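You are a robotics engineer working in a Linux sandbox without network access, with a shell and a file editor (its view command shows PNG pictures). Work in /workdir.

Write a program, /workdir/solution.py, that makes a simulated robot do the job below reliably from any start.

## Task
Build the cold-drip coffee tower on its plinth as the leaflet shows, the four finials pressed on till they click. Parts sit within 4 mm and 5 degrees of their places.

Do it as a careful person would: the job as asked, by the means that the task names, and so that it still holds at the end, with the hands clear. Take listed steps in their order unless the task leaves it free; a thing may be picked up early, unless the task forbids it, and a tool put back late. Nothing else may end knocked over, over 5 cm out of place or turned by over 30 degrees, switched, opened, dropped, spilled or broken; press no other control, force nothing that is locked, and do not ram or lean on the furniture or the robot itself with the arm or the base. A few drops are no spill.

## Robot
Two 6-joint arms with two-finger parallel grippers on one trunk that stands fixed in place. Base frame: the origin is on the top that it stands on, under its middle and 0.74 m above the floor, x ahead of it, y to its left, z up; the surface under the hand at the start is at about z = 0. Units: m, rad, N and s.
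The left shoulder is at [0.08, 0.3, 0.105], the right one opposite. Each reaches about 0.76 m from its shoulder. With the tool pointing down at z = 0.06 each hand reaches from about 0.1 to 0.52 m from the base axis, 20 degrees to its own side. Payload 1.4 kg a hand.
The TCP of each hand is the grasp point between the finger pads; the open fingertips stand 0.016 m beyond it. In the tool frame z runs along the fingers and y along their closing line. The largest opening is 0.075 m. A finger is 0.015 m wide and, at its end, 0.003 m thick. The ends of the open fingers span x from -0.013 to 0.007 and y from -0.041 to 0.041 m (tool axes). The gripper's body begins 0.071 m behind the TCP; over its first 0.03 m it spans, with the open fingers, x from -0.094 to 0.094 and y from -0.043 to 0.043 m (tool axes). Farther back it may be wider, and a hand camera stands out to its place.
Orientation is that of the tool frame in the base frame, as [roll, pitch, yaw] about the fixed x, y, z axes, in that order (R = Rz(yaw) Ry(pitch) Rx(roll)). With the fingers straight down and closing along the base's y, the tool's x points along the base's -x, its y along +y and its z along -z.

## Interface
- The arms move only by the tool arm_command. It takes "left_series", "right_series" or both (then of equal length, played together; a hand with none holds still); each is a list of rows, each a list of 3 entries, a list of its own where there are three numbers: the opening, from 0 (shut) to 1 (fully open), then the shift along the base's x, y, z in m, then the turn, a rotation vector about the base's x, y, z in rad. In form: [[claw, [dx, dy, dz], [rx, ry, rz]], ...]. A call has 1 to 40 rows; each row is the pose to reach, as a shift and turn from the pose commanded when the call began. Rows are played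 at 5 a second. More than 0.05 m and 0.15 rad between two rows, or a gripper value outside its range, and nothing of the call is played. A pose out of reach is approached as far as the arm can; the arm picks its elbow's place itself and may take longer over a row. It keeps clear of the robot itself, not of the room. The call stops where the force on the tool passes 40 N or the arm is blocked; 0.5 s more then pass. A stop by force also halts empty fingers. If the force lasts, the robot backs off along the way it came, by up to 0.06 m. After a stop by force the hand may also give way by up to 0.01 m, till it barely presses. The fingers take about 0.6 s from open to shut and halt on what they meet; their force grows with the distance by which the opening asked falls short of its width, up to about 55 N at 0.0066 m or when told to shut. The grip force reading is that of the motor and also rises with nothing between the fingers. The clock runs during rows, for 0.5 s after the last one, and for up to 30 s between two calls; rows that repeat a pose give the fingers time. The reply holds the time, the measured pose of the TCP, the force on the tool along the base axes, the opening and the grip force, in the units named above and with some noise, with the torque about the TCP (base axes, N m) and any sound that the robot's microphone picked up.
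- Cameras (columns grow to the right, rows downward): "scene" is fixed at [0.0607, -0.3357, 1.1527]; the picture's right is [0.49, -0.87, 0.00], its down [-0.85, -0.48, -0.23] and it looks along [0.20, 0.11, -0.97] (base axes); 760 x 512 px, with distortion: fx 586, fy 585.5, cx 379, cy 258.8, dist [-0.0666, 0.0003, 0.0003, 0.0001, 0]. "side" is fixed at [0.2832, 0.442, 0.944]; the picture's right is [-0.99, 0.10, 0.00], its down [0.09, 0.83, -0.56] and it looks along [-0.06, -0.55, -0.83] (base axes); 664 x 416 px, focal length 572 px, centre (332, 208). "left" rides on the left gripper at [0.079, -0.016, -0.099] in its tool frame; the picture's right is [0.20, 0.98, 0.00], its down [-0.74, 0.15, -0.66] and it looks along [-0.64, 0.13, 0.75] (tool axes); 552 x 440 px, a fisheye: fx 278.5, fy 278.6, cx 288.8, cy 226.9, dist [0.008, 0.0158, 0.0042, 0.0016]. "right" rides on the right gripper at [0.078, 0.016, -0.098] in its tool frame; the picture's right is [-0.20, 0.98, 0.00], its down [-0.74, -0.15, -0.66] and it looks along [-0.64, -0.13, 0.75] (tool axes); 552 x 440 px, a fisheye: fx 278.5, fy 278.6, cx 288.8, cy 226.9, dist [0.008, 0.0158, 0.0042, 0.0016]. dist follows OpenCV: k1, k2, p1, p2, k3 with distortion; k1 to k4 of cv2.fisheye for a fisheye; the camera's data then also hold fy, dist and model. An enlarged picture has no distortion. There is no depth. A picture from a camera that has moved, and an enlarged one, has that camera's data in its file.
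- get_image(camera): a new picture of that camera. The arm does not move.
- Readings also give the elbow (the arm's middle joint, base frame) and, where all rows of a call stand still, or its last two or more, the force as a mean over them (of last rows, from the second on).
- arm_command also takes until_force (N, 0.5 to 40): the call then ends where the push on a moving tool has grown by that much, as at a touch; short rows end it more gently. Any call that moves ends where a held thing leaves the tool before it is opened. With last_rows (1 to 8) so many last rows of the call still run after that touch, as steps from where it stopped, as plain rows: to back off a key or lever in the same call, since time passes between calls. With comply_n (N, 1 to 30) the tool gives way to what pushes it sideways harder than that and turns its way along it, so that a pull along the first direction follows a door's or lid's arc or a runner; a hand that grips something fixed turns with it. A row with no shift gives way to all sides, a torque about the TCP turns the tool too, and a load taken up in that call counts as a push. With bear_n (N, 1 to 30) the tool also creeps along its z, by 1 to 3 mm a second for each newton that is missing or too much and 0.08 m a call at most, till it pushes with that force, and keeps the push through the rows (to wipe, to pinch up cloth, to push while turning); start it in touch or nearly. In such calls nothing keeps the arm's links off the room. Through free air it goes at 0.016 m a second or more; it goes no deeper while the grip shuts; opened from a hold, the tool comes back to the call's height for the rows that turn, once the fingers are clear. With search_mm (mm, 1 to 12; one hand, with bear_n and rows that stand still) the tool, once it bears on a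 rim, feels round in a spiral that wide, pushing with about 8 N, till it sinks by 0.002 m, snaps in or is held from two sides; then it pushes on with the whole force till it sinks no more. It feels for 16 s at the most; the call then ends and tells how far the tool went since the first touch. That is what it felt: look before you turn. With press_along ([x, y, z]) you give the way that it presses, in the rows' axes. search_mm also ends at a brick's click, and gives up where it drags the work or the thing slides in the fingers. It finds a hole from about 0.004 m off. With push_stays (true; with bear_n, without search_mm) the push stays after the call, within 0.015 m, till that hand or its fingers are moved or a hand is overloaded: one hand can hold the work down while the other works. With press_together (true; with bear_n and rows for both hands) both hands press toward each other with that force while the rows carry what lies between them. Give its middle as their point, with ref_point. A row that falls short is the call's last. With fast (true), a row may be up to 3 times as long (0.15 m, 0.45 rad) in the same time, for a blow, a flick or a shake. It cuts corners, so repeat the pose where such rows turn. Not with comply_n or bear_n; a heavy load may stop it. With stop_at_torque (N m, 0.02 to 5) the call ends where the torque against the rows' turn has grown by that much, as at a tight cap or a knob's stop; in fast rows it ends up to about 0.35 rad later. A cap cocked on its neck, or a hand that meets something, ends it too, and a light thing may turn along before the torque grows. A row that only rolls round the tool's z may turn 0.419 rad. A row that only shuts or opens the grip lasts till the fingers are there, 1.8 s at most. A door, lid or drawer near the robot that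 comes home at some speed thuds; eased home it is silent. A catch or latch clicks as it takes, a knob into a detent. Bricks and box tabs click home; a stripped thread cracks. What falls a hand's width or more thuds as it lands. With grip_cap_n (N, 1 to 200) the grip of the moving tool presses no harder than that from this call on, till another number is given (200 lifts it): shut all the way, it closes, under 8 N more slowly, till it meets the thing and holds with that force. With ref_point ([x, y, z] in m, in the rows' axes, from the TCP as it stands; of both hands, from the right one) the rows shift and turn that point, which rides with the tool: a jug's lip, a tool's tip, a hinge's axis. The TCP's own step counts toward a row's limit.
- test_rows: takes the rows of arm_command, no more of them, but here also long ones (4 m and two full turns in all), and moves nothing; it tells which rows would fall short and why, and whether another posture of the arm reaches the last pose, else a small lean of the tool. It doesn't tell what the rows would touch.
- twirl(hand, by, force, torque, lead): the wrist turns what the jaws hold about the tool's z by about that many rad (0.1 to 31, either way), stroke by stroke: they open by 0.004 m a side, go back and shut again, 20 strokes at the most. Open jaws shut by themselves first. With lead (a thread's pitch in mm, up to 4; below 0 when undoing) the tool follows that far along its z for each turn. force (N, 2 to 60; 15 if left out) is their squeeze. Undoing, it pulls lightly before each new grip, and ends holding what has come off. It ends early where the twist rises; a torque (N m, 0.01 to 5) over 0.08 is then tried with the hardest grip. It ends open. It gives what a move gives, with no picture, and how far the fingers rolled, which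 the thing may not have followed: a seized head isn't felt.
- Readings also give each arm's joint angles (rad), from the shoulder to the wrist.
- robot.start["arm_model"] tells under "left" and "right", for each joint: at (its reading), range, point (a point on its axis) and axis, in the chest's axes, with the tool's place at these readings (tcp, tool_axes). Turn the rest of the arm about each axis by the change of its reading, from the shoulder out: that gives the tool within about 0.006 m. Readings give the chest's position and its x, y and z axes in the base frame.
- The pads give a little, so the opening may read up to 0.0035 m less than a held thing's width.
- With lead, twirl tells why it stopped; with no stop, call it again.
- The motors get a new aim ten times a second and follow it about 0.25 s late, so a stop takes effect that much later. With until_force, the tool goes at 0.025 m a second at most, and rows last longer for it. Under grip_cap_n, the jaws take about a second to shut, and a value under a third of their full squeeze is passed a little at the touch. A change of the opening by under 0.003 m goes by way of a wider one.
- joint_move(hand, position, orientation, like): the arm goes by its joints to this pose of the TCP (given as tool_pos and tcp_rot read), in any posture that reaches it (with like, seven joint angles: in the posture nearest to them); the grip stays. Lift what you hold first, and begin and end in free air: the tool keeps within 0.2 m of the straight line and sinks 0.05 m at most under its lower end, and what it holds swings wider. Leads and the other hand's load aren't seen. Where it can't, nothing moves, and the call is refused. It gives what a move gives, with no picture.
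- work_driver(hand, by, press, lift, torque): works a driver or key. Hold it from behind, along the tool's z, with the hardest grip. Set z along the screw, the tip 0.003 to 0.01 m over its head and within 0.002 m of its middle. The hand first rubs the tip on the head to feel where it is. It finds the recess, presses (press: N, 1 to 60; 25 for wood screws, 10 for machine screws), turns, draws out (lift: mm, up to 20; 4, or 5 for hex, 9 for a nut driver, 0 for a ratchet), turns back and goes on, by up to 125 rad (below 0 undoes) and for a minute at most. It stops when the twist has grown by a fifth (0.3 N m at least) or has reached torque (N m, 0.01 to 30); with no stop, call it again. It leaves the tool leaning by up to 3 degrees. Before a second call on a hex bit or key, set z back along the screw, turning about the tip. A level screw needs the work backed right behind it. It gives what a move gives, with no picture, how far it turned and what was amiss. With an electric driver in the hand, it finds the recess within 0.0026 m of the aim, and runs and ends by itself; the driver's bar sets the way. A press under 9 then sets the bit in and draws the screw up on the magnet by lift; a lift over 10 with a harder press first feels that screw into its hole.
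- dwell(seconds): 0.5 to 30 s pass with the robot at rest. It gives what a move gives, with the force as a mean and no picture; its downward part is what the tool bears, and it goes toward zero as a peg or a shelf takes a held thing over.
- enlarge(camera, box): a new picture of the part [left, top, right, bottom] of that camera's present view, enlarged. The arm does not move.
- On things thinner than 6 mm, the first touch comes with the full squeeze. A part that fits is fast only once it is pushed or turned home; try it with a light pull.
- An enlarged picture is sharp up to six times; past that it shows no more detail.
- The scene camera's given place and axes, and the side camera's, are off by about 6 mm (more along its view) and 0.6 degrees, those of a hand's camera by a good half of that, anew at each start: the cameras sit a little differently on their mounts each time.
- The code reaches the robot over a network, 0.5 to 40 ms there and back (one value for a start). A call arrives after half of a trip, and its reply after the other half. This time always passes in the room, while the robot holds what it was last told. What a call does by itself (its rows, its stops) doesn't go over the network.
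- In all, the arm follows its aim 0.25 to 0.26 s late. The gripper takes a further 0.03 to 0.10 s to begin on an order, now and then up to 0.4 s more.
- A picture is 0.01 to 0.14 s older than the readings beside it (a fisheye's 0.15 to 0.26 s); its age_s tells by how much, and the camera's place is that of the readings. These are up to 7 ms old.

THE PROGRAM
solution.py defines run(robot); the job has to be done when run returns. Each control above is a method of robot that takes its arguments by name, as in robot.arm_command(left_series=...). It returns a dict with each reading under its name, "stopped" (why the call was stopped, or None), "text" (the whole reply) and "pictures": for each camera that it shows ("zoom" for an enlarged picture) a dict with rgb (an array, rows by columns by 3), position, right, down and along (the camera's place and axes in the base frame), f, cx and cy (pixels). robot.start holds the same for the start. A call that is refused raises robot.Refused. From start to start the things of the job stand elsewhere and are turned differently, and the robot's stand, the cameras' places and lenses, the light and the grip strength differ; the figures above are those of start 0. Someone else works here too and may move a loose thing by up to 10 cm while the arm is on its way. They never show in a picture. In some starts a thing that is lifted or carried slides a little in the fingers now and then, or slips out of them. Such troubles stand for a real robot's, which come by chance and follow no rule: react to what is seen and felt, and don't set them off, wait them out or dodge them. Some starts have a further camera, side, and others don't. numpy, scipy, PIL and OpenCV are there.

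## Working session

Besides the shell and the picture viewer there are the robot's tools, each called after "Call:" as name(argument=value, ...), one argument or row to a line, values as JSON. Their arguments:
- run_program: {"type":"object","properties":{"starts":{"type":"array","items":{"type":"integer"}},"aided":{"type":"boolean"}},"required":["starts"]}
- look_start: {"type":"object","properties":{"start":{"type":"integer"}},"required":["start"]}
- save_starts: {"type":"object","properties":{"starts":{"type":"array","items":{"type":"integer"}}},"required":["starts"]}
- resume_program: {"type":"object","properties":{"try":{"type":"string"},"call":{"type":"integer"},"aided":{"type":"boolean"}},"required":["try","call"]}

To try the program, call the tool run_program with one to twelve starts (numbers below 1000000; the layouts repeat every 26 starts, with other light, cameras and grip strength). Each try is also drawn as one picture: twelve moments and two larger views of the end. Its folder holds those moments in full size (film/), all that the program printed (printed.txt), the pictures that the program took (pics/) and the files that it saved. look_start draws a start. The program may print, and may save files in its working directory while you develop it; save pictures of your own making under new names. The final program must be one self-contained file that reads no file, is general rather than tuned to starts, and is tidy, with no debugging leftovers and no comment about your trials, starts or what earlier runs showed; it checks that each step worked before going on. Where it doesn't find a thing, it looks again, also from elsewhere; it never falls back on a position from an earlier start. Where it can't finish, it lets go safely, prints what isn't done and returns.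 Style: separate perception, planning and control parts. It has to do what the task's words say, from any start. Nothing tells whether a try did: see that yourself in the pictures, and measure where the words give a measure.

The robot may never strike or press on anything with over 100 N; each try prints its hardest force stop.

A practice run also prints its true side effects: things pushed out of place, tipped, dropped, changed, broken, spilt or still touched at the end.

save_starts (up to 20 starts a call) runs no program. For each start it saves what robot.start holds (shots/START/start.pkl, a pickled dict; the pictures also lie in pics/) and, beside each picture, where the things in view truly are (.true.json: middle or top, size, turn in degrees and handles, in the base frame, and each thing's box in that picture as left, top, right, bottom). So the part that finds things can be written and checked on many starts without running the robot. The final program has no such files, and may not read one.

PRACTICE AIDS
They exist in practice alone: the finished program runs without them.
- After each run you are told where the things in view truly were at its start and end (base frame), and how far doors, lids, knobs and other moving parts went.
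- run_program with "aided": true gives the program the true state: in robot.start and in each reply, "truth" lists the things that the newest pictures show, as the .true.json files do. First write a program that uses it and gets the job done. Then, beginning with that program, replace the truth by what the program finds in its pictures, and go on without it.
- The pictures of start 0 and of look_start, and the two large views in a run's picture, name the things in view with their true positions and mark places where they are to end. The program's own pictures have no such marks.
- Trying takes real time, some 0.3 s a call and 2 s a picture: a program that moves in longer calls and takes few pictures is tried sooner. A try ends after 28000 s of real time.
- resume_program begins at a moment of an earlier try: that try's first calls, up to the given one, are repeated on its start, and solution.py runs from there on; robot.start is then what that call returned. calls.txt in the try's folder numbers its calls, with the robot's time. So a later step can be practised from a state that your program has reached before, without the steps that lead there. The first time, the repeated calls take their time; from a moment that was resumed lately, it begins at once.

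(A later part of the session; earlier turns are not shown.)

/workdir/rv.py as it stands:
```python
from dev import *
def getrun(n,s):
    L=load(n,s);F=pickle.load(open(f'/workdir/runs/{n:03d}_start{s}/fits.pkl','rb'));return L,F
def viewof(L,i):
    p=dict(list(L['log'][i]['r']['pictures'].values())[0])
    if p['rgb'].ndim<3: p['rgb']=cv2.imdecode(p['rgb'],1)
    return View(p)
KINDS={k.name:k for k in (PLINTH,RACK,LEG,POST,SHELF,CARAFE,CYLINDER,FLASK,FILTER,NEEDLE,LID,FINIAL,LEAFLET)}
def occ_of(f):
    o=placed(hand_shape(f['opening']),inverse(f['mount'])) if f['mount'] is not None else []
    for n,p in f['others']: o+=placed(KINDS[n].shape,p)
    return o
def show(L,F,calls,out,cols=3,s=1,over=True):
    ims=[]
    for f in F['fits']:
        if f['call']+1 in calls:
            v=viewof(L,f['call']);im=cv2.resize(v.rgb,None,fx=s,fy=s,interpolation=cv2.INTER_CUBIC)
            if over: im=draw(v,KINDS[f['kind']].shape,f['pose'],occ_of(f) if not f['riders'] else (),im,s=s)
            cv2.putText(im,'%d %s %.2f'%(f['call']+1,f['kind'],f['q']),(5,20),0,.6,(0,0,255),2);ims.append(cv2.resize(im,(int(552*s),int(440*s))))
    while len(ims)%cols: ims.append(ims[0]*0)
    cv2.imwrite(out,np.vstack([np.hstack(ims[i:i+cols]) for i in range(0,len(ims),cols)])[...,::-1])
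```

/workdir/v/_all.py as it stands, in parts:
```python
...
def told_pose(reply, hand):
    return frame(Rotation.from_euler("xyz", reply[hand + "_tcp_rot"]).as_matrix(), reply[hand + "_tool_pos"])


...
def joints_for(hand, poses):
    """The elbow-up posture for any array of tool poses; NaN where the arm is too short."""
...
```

```bash
cd /workdir; tail -32 runs/012_start3/notes.txt | cut -c1-160; echo; tail -14 runs/012_start5/notes.txt | cut -c1-160; echo;  sed -n '/STEP/,$p' runs/012_start12/notes.txt | head -90 | cut -c1-160
```

```text
22 survey 1.7 {'shelf': 1}
26 survey 0.0 {}
26 STEP carafe left 0.88 24 0.057 False
31     see le plinth 0.80 866 [-2.6 -9.7 -0.8] [-10.  47.  12.]
33     see le plinth 0.90 876 [-1.4 -1.6  1.2] [-12.   6.  -6.]
35     see le plinth 0.71 854 [ 3.4 -1.6  0.7] [-9. 13. -0.]
37     see le plinth 0.77 828 [-0.2 -2.5 -2.5] [-2. -2.  1.]
39     see le plinth 0.89 920 [0.8 0.6 0.4] [ 7. -8. -8.]
42     see le carafe 0.69 371 [-4.9 -1.   2.8] [-6.  6. -0.]
44     see le carafe 0.61 371 [ 1.4 -0.1  0.5] [1. 1. 0.]
46     see le carafe 0.50 371 [1.1 0.7 0.2] [ 5. -7.  0.]
47    settle 1.9 [ 1.5  0.1 -2.3 -3.6  0.7  4.5]
48    settle 0.5 [ -0.1  -0.4   0.4 -11.    2.5  17.6]
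49   grip carafe 0.0561 26.7
50     see le carafe* 0.47 354 [0.8 0.6 0.8] [ 4. -7.  1.]
51     see le carafe* 0.48 359 [ 0.2 -0.1  0.1] [ 1. -3. -0.]
51 MISHAP the carafe is not seen in the fingers

40     see ri plinth 0.71 848 [-1.8 -0.5 -0.1] [-3.  2.  1.]
42     see ri plinth 0.74 907 [ 2.9 -1.3 -0.7] [-8.  9. -9.]
45     see ri carafe 0.59 373 [2.9 5.  9.9] [ -9. -18.   5.]
47     see ri carafe 0.49 372 [ 0.  -2.3 -0.1] [-1. -1. -1.]
48     see ri carafe 0.51 372 [ 1.1 -1.4 -0.7] [ 1. -4.  0.]
50     see ri carafe 0.48 372 [-0.6 -0.9  0.1] [-4.  5.  0.]
51    settle 2.2 [ 0.5 -0.9 -3.8 -1.2  1.4 -2.4]
52    settle 1.6 [  0.7  -0.   -2.6  12.2   5.9 -18. ]
53    settle 1.4 [-0.2 -0.1 -2.7  5.6  3.5 -9.1]
54    settle 0.9 [  0.6  -0.1  -1.2   7.9   2.3 -13.5]
55   grip carafe 0.0563 30.8
56     see ri carafe* 0.46 365 [0.8 0.  0.4] [-7.  2.  1.]
57     see ri carafe* 0.49 367 [ 0.7 -0.  -0.2] [-21.  21.  -0.]
57 MISHAP the carafe is not seen in the fingers

35 STEP carafe right 0.75 10 0.057 False
40     see ri plinth 0.86 874 [-8.3  4.8 -2.1] [-5. 18. 30.]
42     see ri plinth 0.93 866 [ 0.3 -3.3  1. ] [-16.  -0.  -1.]
44     see ri plinth 0.83 855 [ 0.1 -3.6  2.9] [-10.  -3.  -3.]
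46     see ri plinth 0.88 828 [ 2.2 -0.3  0.6] [ 8. -6.  1.]
48     see ri plinth 0.91 917 [ 0.5 -0.1 -0.1] [ 1. -1. -4.]
51     see ri carafe 0.88 363 [-2.1  4.2  2.7] [16.  9.  0.]
53     see ri carafe 0.87 363 [-0.2  0.1  0.3] [ 3. -1.  0.]
55     see ri carafe 0.83 364 [ 0.6 -0.4 -0.3] [-0. -1. -0.]
56    settle 10.6 [  3.7   3.3 -18.8  18.4  21.6 -12.6]
57    settle 5.7 [  2.9   1.1  -9.6  14.   12.3 -28.1]
58    settle 4.9 [  1.9   1.3  -8.6  14.   12.4 -31.1]
59    settle 4.9 [  1.4   1.   -9.1  11.1   7.7 -33.5]
60    settle 5.5 [  1.9   1.6  -9.8  10.4  11.5 -36.5]
61   grip carafe 0.0561 27.0
62     see ri carafe* 0.82 360 [-2.8 -1.1  0.5] [ 3. -5.  4.]
64     see ri carafe* 0.77 360 [-0.   0.   0.1] [-0. -1.  0.]
66     see ri carafe* 0.78 360 [0.  0.1 0. ] [ 1.  0. -0.]
67     see ri plinth 0.76 718 [ 1.3  1.3 -1.1] [-11.   4.   7.]
68     see sc carafe* 0.84 191 [ 0.4  1.2 -0.3] [-8.  4. -3.]
68     see sc plinth 0.73 493 [-0.  -0.2 -0.2] [2. 1. 0.]
70     see ri plinth 0.75 706 [0.8 0.3 1.7] [ 3. -6. -2.]
71     see sc carafe* 0.78 185 [ 0.6  0.2 -0.3] [-1. -3. -0.]
71     see sc plinth 0.74 490 [ 0.1 -0.2 -0.3] [2. 0. 0.]
72    settle 8.9 [  3.4   6.1 -13.7  18.4 -36.1  -2.7]
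73    settle 6.1 [  2.2   4.5  -8.6  21.3 -25.4 -17.3]
74    settle 5.2 [  2.3   3.7  -6.6  21.3 -25.4 -19.3]
75    settle 5.2 [  2.8   2.5  -8.6  11.1 -33.5 -63.1]
76    settle 5.5 [  2.4   3.8  -7.5  17.5 -31.2 -65.4]
77    settle 5.7 [  2.    4.5  -6.6  22.5 -29.5 -65. ]
78    settle 6.3 [  0.2   5.1  -8.7  10.6 -41.6 -56.4]
79    settle 5.5 [  1.8   3.8  -8.3  25.1 -30.8 -71. ]
80    settle 5.9 [  2.2   4.4  -7.6  18.7 -24.6 -59.6]
80   before belief-truth held [ 2.5 -2.6  3.5] support [nan nan nan]
81   entered 4.7 [ -1.2  10.6  -4.7  -4.6 -61.4 -64.2]
83     see ri carafe* 0.75 358 [-0.2 -0.3 -0.1] [-3.  2. -0.]
84     see ri plinth 0.74 700 [ 0.3 -0.1  1. ] [ 2. -5. -3.]
85     see sc carafe* 0.80 186 [ 0.7  0.3 -0. ] [ 1. -1. -0.]
85     see sc plinth 0.73 492 [-0.1 -0.1 -0.1] [ 1. -0. -0.]
86    settle 8.4 [  0.6   6.4 -13.2  23.9 -28.   -5.6]
87    settle 5.0 [  2.1   3.2  -7.6  18.  -28.8 -15.6]
88    settle 5.2 [  1.4   3.4  -8.6  11.5 -34.4 -67.8]
89    settle 4.9 [  2.4   3.3  -6.2  17.4 -33.8 -88.3]
90    settle 6.4 [   2.6    4.6   -8.5   13.2  -36.3 -124.1]
91    settle 6.1 [   2.5    4.4   -8.    13.1  -33.5 -126.8]
92    settle 5.1 [   2.     3.8   -6.4   10.7  -28.5 -126.5]
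93    settle 5.6 [   2.3    4.2   -6.6   14.2  -29.5 -127.3]
94    settle 4.9 [   2.7    2.9   -6.6   12.1  -29.7 -133.3]
94   before belief-truth held [ 3.1 -1.3  2.4] support [nan nan nan]
95   entered 4.7 [  -1.2    9.9   -4.7   -7.7  -64.1 -135.7]
97     see ri carafe* 0.75 358 [-0.3 -0.2 -0.2] [-1.  1. -0.]
98     see ri plinth 0.74 701 [ 0.1 -0.3  0.6] [ 2. -3. -3.]
99     see sc carafe* 0.78 187 [ 0.6  0.4 -0.1] [ 2. -3. -0.]
99     see sc plinth 0.71 494 [-0.  -0.1 -0.2] [ 1. -1. -0.]
100    settle 9.1 [  0.5   6.9 -14.5  23.2 -25.7  -8.6]
101    settle 5.5 [  3.2   3.5  -6.7  15.8 -29.7 -18.9]
102    settle 6.2 [  2.8   3.9  -9.4   9.  -33.4 -61.8]
103    settle 5.5 [  2.1   4.2  -6.7  13.  -31.2 -63.3]
104    settle 5.2 [  2.1   3.7  -6.8  12.5 -27.8 -72.9]
105    settle 5.0 [  2.8   3.1  -6.3  12.7 -32.1 -73.6]
106    settle 6.0 [  2.4   4.5  -7.5  20.3 -31.8 -75. ]
107    settle 5.5 [  1.9   4.1  -7.   19.4 -29.1 -78.5]
108    settle 5.1 [  2.7   3.3  -6.5  19.6 -33.5 -81. ]
108   before belief-truth held [ 3.2 -0.5  2.4] support [nan nan nan]
109   entered 4.2 [ -0.7  10.4  -4.2  -0.2 -68.7 -84.8]
111     see ri carafe* 0.75 358 [-0.2 -0.3 -0.3] [-2.  2. -0.]
112     see ri plinth 0.75 702 [0.5 0.3 0.4] [ 1. -3. -2.]
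113     see sc carafe* 0.75 187 [0.7 0.4 0.1] [ 2. -3. -0.]
113     see sc plinth 0.72 498 [-0.1 -0.1 -0.1] [ 1. -0. -0.]
114    settle 11.3 [  2.9   9.3 -14.3  27.8 -33.7  -9.6]
115    settle 5.4 [  2.5   3.8  -6.9   9.8 -27.2  -9.9]
116    settle 5.2 [  2.    3.9  -7.   12.9 -23.  -22.7]
117    settle 4.8 [  1.4   3.1  -8.1  12.5 -21.7 -27.5]
118    settle 5.3 [  2.2   3.9  -6.5  18.1 -25.6 -27.7]
119    settle 7.1 [  0.2   6.   -8.8   9.1 -40.4  -7.3]
120    settle 5.6 [  2.4   3.6  -8.3  20.5 -32.  -31.9]
121    settle 5.8 [  2.4   4.2  -7.3  24.6 -32.8 -34.7]
122    settle 5.5 [  3.4   3.4  -6.1  26.9 -35.  -34.9]
122   before belief-truth held [ 3.5 -0.5  2.9] support [nan nan nan]
123   entered 4.3 [  0.2  10.8  -4.3  11.4 -73.3 -38.4]
125     see ri carafe* 0.73 358 [-0.3 -0.3 -0.3] [-2.  2. -0.]
126     see ri plinth 0.74 701 [0.2 0.  0.7] [ 2. -2. -1.]
127     see sc carafe* 0.77 188 [ 0.9  0.5 -0. ] [ 4. -4. -0.]
127     see sc plinth 0.72 497 [-0.  -0.1 -0.1] [ 0. -1. -0.]
128    settle 9.7 [  0.3   7.7 -14.4  26.9 -32.5  -3.5]
129    settle 5.7 [  2.3   3.8  -8.3  19.  -33.6 -24.3]
130    settle 5.5 [  2.    3.7  -8.4  23.3 -31.4 -36.8]
131    settle 5.3 [  2.1   3.7  -7.   29.2 -32.8 -36.9]
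132    settle 5.9 [  3.    3.8  -7.7  14.6 -45.1 -83.9]
133    settle 4.9 [   2.9    2.8   -6.2   16.   -36.8 -105.8]
```

```bash
cd /workdir; python3 - <<'E'
from rv import *
L,F=getrun(12,12)
for i in list(range(51,62))+list(range(68,82)):
    c=L['log'][i];r=c['r']
    if c['name']=='arm_command':
        print(i+1,np.array(r['right_joint angles']),joints_for('right',told_pose(r,'right')).round(3),r['right_force'],r['text'].split('clock')[0][:200],r['text'].split('chest axes')[1][60:260])
print(L['start']['arm_model']['right'])
L,F=getrun(12,2)
for i in range(474,len(L['log'])):
    c=L['log'][i];r=c['r']
    if c['name']=='arm_command':
        print(i+1,list(c['args']),np.array(r['right_joint angles']),r['right_tool_pos'],r['right_force'],r['stopped'])
E
sed -n '/STEP shelf/,$p' runs/012_start2/notes.txt | tail -32 | cut -c1-330
```

```text
52 [-0.576 -0.393  0.     2.297  1.401  1.508  0.447] [-0.577 -0.393  2.297  1.401 -0.063  0.446] [0.2, 0.8, -0.6]  
54 [-0.583 -0.374  0.     2.449  1.223  1.508  0.426] [-0.582 -0.374  2.45   1.223 -0.063  0.426] [-0.2, 0.5, 1.6]  
56 [-0.59  -0.398  0.     2.431  1.253  1.51   0.414] [-0.592 -0.399  2.43   1.252 -0.061  0.412] [0.9, 0.1, -1.0]  
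57 [-0.569 -0.375  0.     2.459  1.213  1.51   0.421] [-0.569 -0.376  2.459  1.213 -0.06   0.42 ] [0.2, 0.6, -0.4]  
58 [-0.565 -0.37   0.     2.459  1.206  1.51   0.421] [-0.566 -0.369  2.459  1.207 -0.06   0.42 ] [-1.6, -0.2, -0.5]  
59 [-0.562 -0.363  0.     2.454  1.21   1.51   0.422] [-0.562 -0.362  2.454  1.209 -0.061  0.422] [0.6, -0.3, -0.6]  
60 [-0.565 -0.365  0.     2.452  1.211  1.51   0.414] [-0.568 -0.366  2.452  1.211 -0.062  0.412] [0.8, -2.1, 0.3]  
61 [-0.576 -0.393  0.     2.435  1.237  1.51   0.4  ] [-0.575 -0.393  2.434  1.238 -0.06   0.401] [-0.5, -0.1, 0.0]  
69 [-0.778 -0.084  0.     2.056  1.21   1.468  1.246] [-0.778 -0.083  2.055  1.21  -0.103  1.246] [-0.2, -0.6, -0.3]  
72 [-0.778 -0.086  0.     2.032  1.232  1.482  1.246] [-0.777 -0.084  2.031  1.233 -0.089  1.248] [-0.3, 0.7, -3.1]  
73 [-0.773 -0.089  0.     2.054  1.204  1.478  1.236] [-0.773 -0.09   2.056  1.204 -0.094  1.237] [0.9, -1.7, -0.7]  
74 [-0.77  -0.091  0.     2.065  1.196  1.477  1.237] [-0.771 -0.09   2.064  1.196 -0.094  1.237] [0.0, 0.0, -2.5]  
75 [-0.766 -0.068  0.     2.039  1.218  1.477  1.197] [-0.767 -0.068  2.039  1.219 -0.094  1.197] [-1.8, 0.2, -3.1]  
76 [-0.766 -0.07   0.     2.044  1.208  1.48   1.196] [-0.767 -0.07   2.043  1.21  -0.091  1.195] [0.8, -1.1, -2.1]  
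77 [-0.766 -0.072  0.     2.047  1.203  1.482  1.196] [-0.766 -0.072  2.048  1.203 -0.089  1.196] [1.2, 0.0, 0.4]  
78 [-0.763 -0.049  0.     2.021  1.223  1.484  1.208] [-0.763 -0.05   2.021  1.224 -0.089  1.208] [0.4, -0.8, -0.7]  
79 [-0.761 -0.075  0.     2.042  1.21   1.485  1.196] [-0.76  -0.074  2.042  1.209 -0.086  1.196] [-1.1, 0.5, -1.5]  
80 [-0.773 -0.075  0.     2.049  1.204  1.475  1.194] [-0.772 -0.076  2.048  1.205 -0.095  1.195] [2.1, -0.8, -0.5]  
81 [-0.771  0.021  0.     1.984  1.237  1.487  1.194] [-0.771  0.021  1.986  1.237 -0.084  1.194] [-1.6, 1.9, 1.4]  
82 [-0.78  -0.089  0.     2.058  1.203  1.466  1.248] [-0.78  -0.088  2.058  1.202 -0.106  1.247] [1.1, -2.3, 0.1]  
{'at': [0.00803, 0.45379, 0.0, 1.28701, 1.4193, 1.55945, 0.00942], 'range': [[-2.58309, 3.01942], [-1.53589, 2.05949], [0.0, 0.0], [0.03491, 3.05433], [-1.53589, 1.53589], [0.03491, 3.10669], [-2.05949, 2.05949]], 'point': [[0.06, -0.3, -0.0409], [0.08, -0.2998, 0.0], [0.08, -0.2998, 0.0], [0.1957, -0.2989, 0.2373], [0.4474, -0.2969, 0.255], [0.4855, -0.2966, 0.1802], [0.4453, -0.2965, 0.1457]], 'axis': [[0.0, 0.0, 1.0], [-0.008, 1.0, 0.0], [0.0, 0.0, 0.0], [-0.008, 1.0, 0.0], [-0.008, 1.0, 0.0], [-0.9998, -0.008, 0.0186], [-0.0187, 0.0111, -0.9998]], 'slides': [False, False, False, False, False, False, False], 'tcp': [0.3989, -0.295, 0.0155], 'tool_axes': [[-0.9998, 0.0014, 0.0187], [0.0016, 0.9999, 0.0111], [-0.0187, 0.0111, -0.9998]]}
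475 ['right_series'] [ 0.234 -0.543  0.     1.794  1.337  1.578  0.042] [0.2408, -0.256, 0.2376] [-1.0, -1.0, -3.1] None
480 ['right_series'] [ 2.094 -0.414  0.     2.354  1.243  1.676 -0.913] [0.0414, -0.164, 0.0799] [0.1, -0.5, -0.5] stopped in row 35 (right hand): the arm was blocked (arm near the robot's body); the commanded pose is now the measured one
481 ['right_series'] [ 2.094 -0.408  0.     2.354  1.237  1.676 -0.918] [0.0408, -0.1627, 0.079] [0.5, -0.3, 0.5] None
483 ['right_series'] [ 2.077 -0.414  0.     2.353  1.239  1.681 -0.901] [0.0439, -0.1627, 0.0802] [0.0, 0.2, 1.0] None
480 MISHAP stopped in row 35 (right hand): the arm was blocked (arm near the robot's body); the commanded pose is now the measured one
480 STEP shelf right 0.66 10 0.058 [ 0.375 -0.545]
482     see ri shelf 0.90 479 [2.4 1.6 1.6] [  3. -15.  -4.]
484     see ri shelf 0.89 480 [-0.9  0.   0.1] [ 4. -5.  6.]
484 Traceback (most recent call last):
  File "solution.py", line 1932, in run
    b.build()
    ~~~~~~~^^
  File "solution.py", line 1802, in build
    self.mount(step)
    ~~~~~~~~~~^^^^^^
  File "solution.py", line 1761, in mount
    hand.pick(body, hold)
    ~~~~~~~~~^^^^^^^^^^^^
  File "solution.py", line 1580, in pick
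    arm.glide(above(0.002))
    ~~~~~~~~~^^^^^^^^^^^^^^
  File "solution.py", line 1431, in glide
    self.command(np.r_[aims, aims[-1:]])
    ~~~~~~~~~~~~^^^^^^^^^^^^^^^^^^^^^^^^
  File "solution.py", line 1401, in command
    self.reply = self.robot.arm_command(**{self.hand + "_series": rows}, **options)
                 ~~~~~~~~~~~~~~~~~~~~~~^^^^^^^^^^^^^^^^^^^^^^^^^^^^^^^^^^^^^^^^^^^^
  File "solution.py", line 1823, in call
    r = getattr(self._r, name)(**k)
           ~~~~~~~~~~~~^^
Refused: row 1 steps farther than a row can; nothing moved
```

```bash
cd /workdir; grep -v "see \|settle" runs/012_start0/notes.txt | cut -c1-150 | grep -v before; echo; grep -v "see \|settle" runs/012_start2/notes.txt | cut -c1-150| grep -v before | head -70
```

```text
21 survey 1.7 {'drip filter': 1}
25 survey 0.0 {}
25 STEP carafe right 0.95 8 0.057 False
48   grip carafe 0.0564 27.1
61   entered -3.1 [  0.3  -0.3   3.1  24.  -46.9  -3.8]
68   entered -3.5 [  0.2   0.3   3.5  21.5 -36.5 -12.3]
75   entered -3.3 [  0.2   0.    3.3  18.  -40.3 -12.1]
82   entered -3.7 [  1.2   0.5   3.7  17.3 -34.2 -45.8]
83   down [-0.3  0.2 -1.3  2.7  3.9 -5.2] [2.3, 1.3, 2.6]
89   placed [True, True] [-0.1  0.5  1.7] 0.5
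90 STEP wooden leg right 0.94 16 0.017 False
100   grip wooden leg 0.0154 55.0
114   entered -9.5 [  0.7   0.5   9.5  17.  -63.1 -34.7]
115   down [ 0.2  0.1  0.   2.3  2.9 -1.4] [2.8, 0.7, 2.7]
121   placed [True, None] [-1.2  0.1  1.5] 0.1
122 STEP wooden leg right 0.98 24 0.017 False
132   grip wooden leg 0.0156 54.8
148   entered -10.1 [  0.5  -0.2  10.1  21.5 -93.7  31.8]
149   down [-0.2 -0.1  0.1 -1.3  1.1 -5.4] [1.4, -0.1, 3.3]
155   placed [True, None] [-1.5  0.3  2.1] 0.7
156 STEP wooden leg right 0.95 24 0.017 False
168   grip wooden leg 0.0156 55.5
183   entered -8.4 [  0.4   0.6   8.4  27.1 -42.2  -8.6]
184   down [ 0.3  0.   0.  -2.3  3.3  1.1] [1.7, -0.5, 2.6]
190   placed [True, None] [-1.3 -0.4  1.2] 0.4
191 STEP wooden leg right 0.94 30 0.017 False
203   grip wooden leg 0.0156 55.4
216   entered -1.9 [  0.   -0.4   1.9  29.3 -36.2  25.8]
225   entered -6.9 [  1.2  -0.1   6.9  29.9 -43.2  34.5]
226   down [ 0.7  0.1  0.1 -4.8  1.5 -0.1] [1.0, 1.8, 2.3]
232   placed [True, None] [-1.9  0.5  2.2] 1.1
233 STEP shelf right 0.79 16 0.058 False
242   grip shelf 0.057 54.7
258   entered -3.6 [ -0.3  -2.9   4.7   5.5 -43.5  -6.2]
266   entered -7.4 [ -0.4   0.1   8.6   3.6 -52.    0.3]
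267   down [-0.2  1.7  0.4  1.9  8.2  2.4] [2.0, 0.5, 3.0]
273   placed [True, True] [ 0.5 -0.  -0.5] 0.7
274 STEP coffee cylinder right 0.64 16 0.048 False
283   grip coffee cylinder 0.0472 26.8
296   entered -8.9 [  0.9   0.5   8.9  27.5 -53.7 -16.8]
297   down [ 0.5 -0.5 -0.7 -1.4  3.6 -2.8] [0.5, 0.1, 4.2]
303   placed [True, None] [-0.5  0.4  0.7] 0.3
304 STEP drip filter right 0.88 24 0.012 False
313   grip drip filter 0.0106 54.8
328   entered -8.5 [ -1.9  -1.    8.5  26.7 -50.7  -2.8]
329   down [ 0.2 -0.3  0.3 -1.6 -2.7 -1.9] [1.7, 0.9, 3.4]
335   placed [True, None] [-1.   0.1 -0.1] 0.6
336 STEP brass post right 1.0 30 0.014 False
348   grip brass post 0.0126 55.1
362   entered -9.0 [ -0.3  -0.    9.   13.8 -64.6   1.8]
363   down [-0.9  0.5  0.7 -0.3 10.8 -6.4] [1.3, 0.1, 1.3]
369   placed [True, None] [ 0.3 -0.3 -0.8] 0.6
370 STEP brass post right 0.99 30 0.014 False
379   grip brass post 0.0124 55.1
394   entered -7.6 [ -1.6  -0.    7.6  10.4 -61.5  17.1]
395   down [-1.4  0.6  1.7  1.   7.2 -4. ] [0.6, 1.4, 0.5]
401   placed [True, None] [ 0.3  0.1 -0.7] 0.1
402 STEP brass post right 1.0 36 0.014 False
411   grip brass post 0.0124 55.2
427   entered -8.0 [ -0.7  -0.    8.   24.4 -44.7  15.3]
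428   down [-0.9 -0.   0.9 -2.5  8.8  0.1] [1.7, 0.2, 2.4]
434   placed [True, None] [ 0.2  0.3 -0.6] 0.2
435 STEP brass post right 0.91 36 0.014 False
447   grip brass post 0.0126 55.3
467   entered -2.6 [ -3.6  -2.5   2.6  41.  -13.9 -13.2]
479   entered -2.9 [ -4.1  -1.4   2.9  34.8 -18.1   0.2]
490   entered -3.4 [ -3.5  -1.3   3.4  37.7 -19.  -10.6]
498   entered -3.3 [ -3.   -1.1   3.3  16.3 -11.5  45.9]
508   entered -3.3 [ -3.5  -2.8   3.3  40.8 -18.8 -14.9]
521   entered -3.8 [ -2.8  -1.5   3.8  28.8 -23.8  -6.3]
532   entered -4.4 [ -2.3  -0.3   4.4  30.5 -25.4  -4.4]
533   down [ -4.   -2.7  -6.2 -21.3  25.9   1.3] [0.1, 0.6, 4.9]
543   entered -4.1 [-2.  -1.3  4.1 11.4 -9.8 29.6]
558   entered -4.1 [ -1.4  -2.4   4.1  35.8 -24.2  -7.9]
571   entered -4.4 [ -2.6  -2.7   4.4  32.2 -19.3   5.3]
572 MISHAP the brass post does not go in

30 survey 1.7 {'coffee cylinder': 1, 'water flask': 1, 'lid': 1, 'finial': 1}
45 survey 0.0 {'water flask': 1, 'finial': 1}
51 survey 2.4 {}
51 STEP carafe right 0.99 8 0.057 False
74   grip carafe 0.0562 31.5
88   entered -3.5 [  0.4  -0.1   3.5  -1.  -62.8 -12. ]
95   entered -3.4 [  0.5  -0.2   3.4  -2.1 -58.5  11.6]
103   entered -2.9 [  0.2   0.1   2.9  -3.9 -61.9  -3.8]
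110   entered -3.6 [  1.   -0.2   3.6  -7.3 -52.2  26. ]
111   down [ 0.2 -0.5 -1.4 -2.4  6.9  5.8] [0.2, 0.1, 3.3]
117   placed [True, True] [-0.1  0.3  1.8] 0.1
118 STEP wooden leg right 0.99 24 0.017 False
127   grip wooden leg 0.0156 52.0
143   entered -8.0 [  1.2  -0.2   8.  -11.8 -62.1 -14.3]
144   down [ 0.6 -0.7 -0.6  1.6  6.  -1.1] [1.2, 0.7, 3.8]
150   placed [True, True] [-0.5  0.7  0.7] 0.3
151 STEP wooden leg right 0.93 16 0.017 False
160   grip wooden leg 0.0156 51.4
174   entered -8.2 [  1.4  -0.4   8.2 -17.  -77.1 -41.4]
175   down [ 0.8 -0.8 -1.  -3.2  1.5 -0. ] [0.6, 0.4, 3.4]
181   placed [True, True] [-0.8  0.9  2.3] 0.6
182 STEP wooden leg right 0.98 24 0.017 False
191   grip wooden leg 0.0154 52.3
205   entered -7.5 [  1.4  -0.2   7.5  10.5 -59.2  -5.3]
206   down [ 0.8  0.2 -0.4 -0.9  4.1  3.8] [0.2, 0.8, 4.3]
212   placed [True, True] [-0.7 -0.2  1. ] 0.3
213 STEP wooden leg right 0.99 24 0.017 False
221   grip wooden leg 0.0156 51.6
235   entered -9.4 [  1.5  -0.    9.4  13.  -83.2  48.9]
236   down [ 0.6  0.6 -1.1  0.3  0.3  1.8] [0.3, 1.0, 5.7]
242   placed [True, True] [-0.9  0.1  2.5] 0.8
243 STEP shelf right 0.89 8 0.053 False
252   grip shelf 0.0521 52.1
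267   entered -6.4 [ -0.9   0.2   8.1 -11.5 -63.8   2.2]
268   down [-0.1 -0.7  0.3 -0.1  8.4 -1.9] [0.9, -1.0, 4.1]
274   placed [True, True] [ 0.3  0.1 -0.8] 0.3
275 STEP coffee cylinder right 1.0 24 0.048 False
283   grip coffee cylinder 0.0471 25.6
301   entered -7.6 [  0.2   0.6   7.6   3.5 -49.  -17.5]
302   down [-0.8 -0.3 -1.4  0.9 17.   3.3] [0.0, 0.0, 5.6]
308   placed [True, True] [-0.   0.1  0.5] 0.4
309 STEP drip filter right 0.95 24 0.012 False
318   grip drip filter 0.0106 52.0
334   entered -9.9 [  1.2  -1.2   9.9  -4.5 -58.8  -4.1]
335   down [-0.5 -0.4 -0.1 -0.3  7.6 -4. ] [1.4, 0.4, 3.6]
341   placed [True, True] [ 2.4 -0.9 -0.6] 0.4
342 STEP brass post right 0.98 30 0.014 False
352   grip brass post 0.0125 52.0
367   entered -8.8 [ -0.6  -0.    8.8 -16.1 -47.9  -3.7]
368   down [-1.6 -0.1  0.  -0.  10.5  4. ] [0.3, -0.5, 2.5]
374   placed [True, True] [ 0.6 -0.1  0.2] 0.1
375 STEP brass post right 1.0 30 0.014 False
385   grip brass post 0.0125 51.8
403   entered -7.4 [ -1.9  -0.3   7.4 -10.2 -47.7  -9. ]
404   down [-1.6 -0.1  1.9  1.7  5.7 -2.7] [0.2, 0.3, 1.8]
410   placed [True, True] [ 0.9  0.  -1.7] 0.1
411 STEP brass post right 0.99 30 0.014 False
420   grip brass post 0.0125 52.3
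436   entered -9.0 [ -0.3  -0.3   9.   -3.1 -60.8  34.6]
437   down [-2.   0.3 -0.3 -4.8 10.5  7.8] [0.5, 0.6, 3.1]
443   placed [True, None] [ 0.3 -0.2  0.4] 0.1
444 STEP brass post right 1.0 30 0.014 False
456   grip brass post 0.0127 51.9
471   entered -8.8 [ -1.5   0.    8.8  14.4 -67.6   7.2]
472   down [-1.6  0.4  0.8 -1.3  6.2  2.7] [0.2, -0.1, 2.1]
478   placed [True, None] [ 0.6 -0.4 -0.2] 0.3
479 STEP shelf right 0.66 10 0.058 [ 0.375 -0.545]
480 MISHAP stopped in row 35 (right hand): the arm was blocked (arm near the robot's body); the commanded pose is now the measured one
480 STEP shelf right 0.66 10 0.058 [ 0.375 -0.545]
484 Traceback (most recent call last):
```

```bash
cd /workdir; sed -n '/^435 STEP/,/^480/p' runs/012_start0/notes.txt | cut -c1-140; python3 - <<'E'
from rv import *
L,F=getrun(12,0)
print([(f['call']+1,f['cam'],f['kind']) for f in F['fits'] if 450<f['call']<475 or 530<f['call']<540])
calls=[f['call']+1 for f in F['fits'] if (455<f['call']<474 or 533<f['call']<537) ]
show(L,F,calls,'v/a.png',4,.8)
E
```

```text
435 STEP brass post right 0.91 36 0.014 False
437     see ri brass post 0.86 210 [-1.9 -2.  -4.7] [-3.  2.  0.]
439     see ri brass post 0.93 231 [2.8 1.3 3.6] [ 3.  3. -0.]
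441     see ri brass post 0.89 229 [-0.1 -0.1  0.1] [-3.  6.  0.]
442    settle 3.8 [ 2.  -0.2  6.3 11.6 -9.1  2.2]
443    settle 3.8 [ 1.6  0.8  6.7 11.8 -9.1 23.2]
444    settle 3.1 [ 0.4 -0.4  6.1  8.6  1.7 13.6]
445    settle 3.7 [ 0.4  0.2  7.4 13.   4.7 10.1]
446    settle 3.6 [ 0.6  0.6  6.9 13.   4.8  9.9]
447   grip brass post 0.0126 55.3
448     see ri brass post* 0.89 155 [-0.2 -0.9 -0.2] [-13.   1.   4.]
450     see ri brass post* 0.90 156 [-0.1 -0.1 -0. ] [-2.  2. -0.]
452     see ri brass post* 0.86 156 [-0.3 -0.   0. ] [-0.  2. -0.]
453     see ri shelf 0.83 221 [ 0.7 -0.1  0.1] [ 5. -8.  1.]
454     see ri wooden leg 0.81 185 [-1.7  0.2  2.5] [-1. -2.  1.]
455     see sc brass post* 0.00 0 [0. 0. 0.] [0. 0. 0.]
455     see sc shelf 0.84 162 [-0.4 -0.   0.7] [-3.  5.  4.]
455     see sc wooden leg 0.00 0 [0. 0. 0.] [0. 0. 0.]
457     see ri shelf 0.83 225 [-0.   0.3 -0.4] [ 2. -3.  1.]
458     see ri wooden leg 0.80 160 [-1.4  0.2  1.4] [-0. -1.  1.]
459     see sc brass post* 0.00 0 [0. 0. 0.] [0. 0. 0.]
459     see sc shelf 0.87 161 [-0.2 -0.   0.4] [-2.  7.  1.]
459     see sc wooden leg 0.00 0 [0. 0. 0.] [0. 0. 0.]
460    settle 1.0 [ -0.8   0.2  -0.3  12.4 -14.6   2.2]
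461    settle 1.1 [  0.1  -0.9   0.   15.5 -12.1  -7.3]
462    settle 1.1 [  0.3  -0.9  -0.1  17.9 -11.5 -12.3]
463    settle 1.5 [  0.3  -1.3  -0.1  16.1 -10.  -12.5]
464    settle 1.1 [  0.3  -0.8  -0.2  20.6  -9.7 -19.4]
465    settle 1.1 [  0.1  -0.9  -0.2  17.7  -8.6 -12.9]
466    settle 0.9 [  0.   -0.5  -0.4  21.7  -8.4 -16.4]
466   before belief-truth held [ 5.5 -3.3 -1. ] support [ 1.2 -2.1  1.9]
467   entered -2.6 [ -3.6  -2.5   2.6  41.  -13.9 -13.2]
469     see ri brass post* 0.73 156 [-0.1 -0.  -0. ] [-0.  0.  0.]
470     see ri shelf 0.84 221 [ 0.5 -0.4 -0.2] [ 1. -4. -0.]
471     see ri wooden leg 0.84 149 [-1.2 -0.1  0.9] [-1. -1.  1.]
472     see sc brass post* 0.00 0 [0. 0. 0.] [0. 0. 0.]
472     see sc shelf 0.91 162 [-0.   0.   0.6] [-2.  7. -1.]
472     see sc wooden leg 0.00 0 [0. 0. 0.] [0. 0. 0.]
473    settle 1.3 [  0.5  -1.    0.6  11.4 -15.1  -3.1]
474    settle 0.8 [  0.4  -0.5  -0.   11.9 -12.6  -0.4]
475    settle 1.4 [  0.5  -1.2  -0.1   8.9 -11.2   0. ]
476    settle 1.3 [  0.5  -1.2  -0.1   7.3 -11.4   1.8]
477    settle 1.5 [  0.5  -1.4  -0.2   5.1 -11.8   6.4]
478    settle 0.9 [  0.5  -0.5  -0.3  13.3 -11.6  -6.5]
478   before belief-truth held [ 5.6 -1.5 -1. ] support [ 0.6 -2.1  2.1]
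479   entered -2.9 [ -4.1  -1.4   2.9  34.8 -18.1   0.2]
481     see ri brass post* 0.83 153 [-0.   0.1 -0. ] [-0.  2.  0.]
482     see ri shelf 0.85 216 [ 0.7 -0.7 -0.2] [ 1. -3. -2.]
483     see ri wooden leg 0.78 155 [-0.9 -0.1  0.9] [0. 1. 0.]
484     see sc brass post* 0.00 0 [0. 0. 0.] [0. 0. 0.]
484     see sc shelf 0.93 162 [0.1 0.  0.6] [-2.  7. -1.]
484     see sc wooden leg 0.00 0 [0. 0. 0.] [0. 0. 0.]
485    settle 1.5 [  0.2  -1.4   0.1   8.9 -15.6  -2. ]
486    settle 1.1 [  0.1  -0.9  -0.8  12.9 -10.9 -10.1]
487    settle 1.4 [  0.5  -1.1  -0.8  15.3 -10.4 -15.4]
488    settle 1.0 [  0.2  -0.7  -0.8  15.4 -10.3 -13.8]
489    settle 0.8 [  0.1  -0.4  -0.9  17.1  -9.9 -15.9]
489   before belief-truth held [ 4.6 -1.5 -1. ] support [ 0.2 -2.1  2.4]
490   entered -3.4 [ -3.5  -1.3   3.4  37.7 -19.  -10.6]
492     see ri brass post* 0.86 155 [-0.1 -0.1  0. ] [-0. -1.  0.]
493     see ri shelf 0.83 219 [ 0.5  0.7 -0.1] [ 1. -3. -0.]
494     see ri wooden leg 0.82 154 [-0.9  0.2  0.9] [-1.  1.  0.]
495     see sc brass post* 0.00 0 [0. 0. 0.] [0. 0. 0.]
495     see sc shelf 0.93 161 [0.1 0.  0.6] [-1.  6. -2.]
495     see sc wooden leg 0.00 0 [0. 0. 0.] [0. 0. 0.]
496    settle 1.9 [  1.4   1.    0.5  13.  -13.5  -0.6]
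497    settle 0.7 [-0.6  0.1 -0.3 -3.4 -5.6 42.7]
497   before belief-truth held [ 4.7 -2.  -1.4] support [-0.2 -1.9  2.6]
498   entered -3.3 [ -3.   -1.1   3.3  16.3 -11.5  45.9]
500     see ri brass post* 0.84 155 [-0.1 -0.  -0. ] [-0.  0. -0.]
501     see ri shelf 0.85 218 [ 0.3 -0.4 -0.5] [ 1. -2. -2.]
502     see ri wooden leg 0.81 156 [-0.4 -0.   0.5] [ 0. -0.  0.]
503     see sc brass post* 0.00 0 [0. 0. 0.] [0. 0. 0.]
503     see sc shelf 0.92 163 [ 0.1 -0.   0.6] [-1.  6. -1.]
503     see sc wooden leg 0.00 0 [0. 0. 0.] [0. 0. 0.]
504    settle 1.2 [ -0.4  -1.   -0.3  16.5 -11.4  -7.1]
505    settle 1.0 [ -0.4  -0.5  -0.4  20.9 -10.4 -14.2]
506    settle 1.0 [ -0.3  -0.7  -0.4  19.9 -10.6 -12.3]
507    settle 1.0 [ -0.4  -0.4  -0.4  22.4  -9.1 -17.8]
507   before belief-truth held [ 4.9 -2.  -1. ] support [-0.4 -1.9  2.8]
508   entered -3.3 [ -3.5  -2.8   3.3  40.8 -18.8 -14.9]
510     see ri brass post* 0.78 155 [-0.  0. -0.] [-0.  0.  0.]
511     see ri shelf 0.85 216 [ 0.3 -0.3  0.1] [ 1. -2. -2.]
512     see ri wooden leg 0.81 156 [-0.4  0.2  0.7] [-1. -2.  0.]
513     see sc brass post* 0.00 0 [0. 0. 0.] [0. 0. 0.]
513     see sc shelf 0.92 164 [ 0.1 -0.1  0.7] [-1.  5. -1.]
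513     see sc wooden leg 0.00 0 [0. 0. 0.] [0. 0. 0.]
514    settle 1.3 [  0.   -1.2   0.1  12.4 -11.2  -8. ]
515    settle 1.5 [  0.2  -1.4   0.   15.5  -8.8 -13.1]
516    settle 1.8 [  0.8  -1.4  -0.   21.2  -7.4 -23.7]
517    settle 1.6 [  0.3  -1.4  -0.2  18.5  -6.1 -18.8]
518    settle 1.2 [  0.3  -0.9  -0.2  24.2  -4.6 -27.3]
519    settle 1.7 [  0.2  -1.5  -0.3  21.1  -5.1 -25.1]
520    settle 0.6 [ -0.3   0.1  -0.3  12.1 -11.5  -9.2]
520   before belief-truth held [ 4.7 -1.7 -0.9] support [-0.6 -1.6  3.1]
521   entered -3.8 [ -2.8  -1.5   3.8  28.8 -23.8  -6.3]
523     see ri brass post* 0.87 153 [-0.1 -0.   0. ] [-0. -1.  0.]
524     see ri shelf 0.85 215 [ 0.5 -0.3  0. ] [ 2. -3. -1.]
525     see ri wooden leg 0.82 147 [-0.7 -0.1  1.2] [-1.  9.  0.]
526     see sc brass post* 0.00 0 [0. 0. 0.] [0. 0. 0.]
526     see sc shelf 0.92 162 [ 0.2 -0.1  0.6] [-2.  6. -0.]
526     see sc wooden leg 0.00 0 [0. 0. 0.] [0. 0. 0.]
527    settle 1.1 [ -1.    0.    1.   13.3 -12.5   4.8]
528    settle 0.8 [ -0.4  -0.5   0.2  18.6  -8.1 -11.4]
529    settle 1.0 [ -0.5  -0.7   0.1  18.2  -6.2 -12.4]
530    settle 1.2 [ -0.5  -0.8  -0.   21.4  -4.3 -17.9]
531    settle 0.7 [ -0.3   0.4  -0.1  11.3 -12.6  -7.3]
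531   before belief-truth held [ 4.8 -1.1 -1.6] support [-0.5 -1.6  3.6]
532   entered -4.4 [ -2.3  -0.3   4.4  30.5 -25.4  -4.4]
533   down [ -4.   -2.7  -6.2 -21.3  25.9   1.3] [0.1, 0.6, 4.9]
535     see ri brass post* 0.85 152 [-0.  0.  0.] [ 0.  0. -0.]
536     see ri shelf 0.83 220 [-0.2  0.6 -0.2] [ 1. -4.  0.]
537     see ri wooden leg 0.81 170 [-0.4  0.1 -0. ] [ 0. -7.  0.]
538     see sc brass post* 0.00 0 [0. 0. 0.] [0. 0. 0.]
538     see sc shelf 0.95 162 [0.1 0.  0.6] [-1.  5. -1.]
538     see sc wooden leg 0.00 0 [0. 0. 0.] [0. 0. 0.]
539    settle 3.3 [-3.1 -1.1 -0.1  9.3 -9.5  2.1]
540    settle 0.9 [  0.6  -0.4   0.9 -12.   -7.2  23.7]
541    settle 1.2 [  0.8  -0.6  -0.3 -16.3  -3.1  24.3]
542    settle 0.4 [ -0.1  -0.3   0.2 -11.1  -1.2  28. ]
542   before belief-truth held [ 5.1 -1.9 -1.1] support [-1.1 -1.6  3.5]
543   entered -4.1 [-2.  -1.3  4.1 11.4 -9.8 29.6]
545     see ri brass post* 0.80 153 [-0. -0. -0.] [-1.  2.  0.]
546     see ri shelf 0.85 214 [ 0.2  0.  -0.1] [ 1. -3.  2.]
547     see ri wooden leg 0.80 171 [-0.1  0.1  0.1] [ 2. -1.  0.]
548     see sc brass post* 0.00 0 [0. 0. 0.] [0. 0. 0.]
548     see sc shelf 0.93 165 [ 0.  -0.1  0.7] [-2.  5. -1.]
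548     see sc wooden leg 0.00 0 [0. 0. 0.] [0. 0. 0.]
549    settle 2.5 [ -0.8  -2.1  -1.1   8.5 -11.2   4.8]
550    settle 1.4 [ 0.1 -1.2 -1.2  5.2 -8.6  6.5]
551    settle 1.1 [ -0.   -1.   -0.   17.5 -10.4  -1.9]
552    settle 2.2 [ 0.6 -2.   0.  18.1 -8.3 -8.2]
553    settle 1.8 [  0.4  -1.7   0.1  22.7  -6.2 -11.6]
554    settle 1.8 [  0.8  -1.6  -0.4   9.8 -12.   -2.5]
555    settle 1.8 [  0.6  -1.6  -0.5   8.  -11.3  -1.7]
556    settle 1.6 [  0.5  -1.4  -0.5  10.7 -10.   -4.1]
557    settle 1.2 [ 0.6 -0.9 -0.6 13.3 -9.2 -9.2]
557   before belief-truth held [ 5.4 -1.7 -1.2] support [-1.2 -1.6  3.6]
558   entered -4.1 [ -1.4  -2.4   4.1  35.8 -24.2  -7.9]
560     see ri brass post* 0.86 152 [-0.1 -0.2  0. ] [-1. -2.  0.]
561     see ri shelf 0.86 209 [ 0.6 -0.2  0.1] [ 1. -2. -1.]
562     see ri wooden leg 0.80 166 [ 0.2 -0.   0.2] [-1. -3. -0.]
563     see sc brass post* 0.00 0 [0. 0. 0.] [0. 0. 0.]
563     see sc shelf 0.93 165 [0.1 0.  0.7] [-1.  5. -1.]
563     see sc wooden leg 0.00 0 [0. 0. 0.] [0. 0. 0.]
564    settle 1.8 [ 1.1 -1.3 -0.9 10.  -9.  -6.4]
565    settle 1.4 [ 1.  -0.9 -0.9  8.2 -8.4 -2.7]
566    settle 1.4 [ 0.9 -1.  -0.9  6.6 -9.5 -0.8]
567    settle 1.1 [ 0.6 -0.7 -0.9  6.1 -8.8  3. ]
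568    settle 1.3 [ 0.7 -0.9 -1.   4.4 -9.2  4.8]
569    settle 1.0 [ 0.4 -0.8 -1.2  3.6 -6.7  7. ]
570    settle 0.7 [ 0.1 -0.5 -0.5 12.1 -8.9  0.5]
570   before belief-truth held [ 5.5 -2.  -1.1] support [-1.3 -1.5  3.7]
571   entered -4.4 [ -2.6  -2.7   4.4  32.2 -19.3   5.3]
572 MISHAP the brass post does not go in
[(452, 'right', 'brass post'), (453, 'right', 'shelf'), (454, 'right', 'wooden leg'), (455, 'scene', 'brass post'), (455, 'scene', 'shelf'), (455, 'scene', 'wooden leg'), (457, 'right', 'shelf'), (458, 'right', 'wooden leg'), (459, 'scene', 'brass post'), (459, 'scene', 'shelf'), (459, 'scene', 'wooden leg'), (469, 'right', 'brass post'), (470, 'right', 'shelf'), (471, 'right', 'wooden leg'), (472, 'scene', 'brass post'), (472, 'scene', 'shelf'), (472, 'scene', 'wooden leg'), (535, 'right', 'brass post'), (536, 'right', 'shelf'), (537, 'right', 'wooden leg'), (538, 'scene', 'brass post'), (538, 'scene', 'shelf'), (538, 'scene', 'wooden leg')]
```

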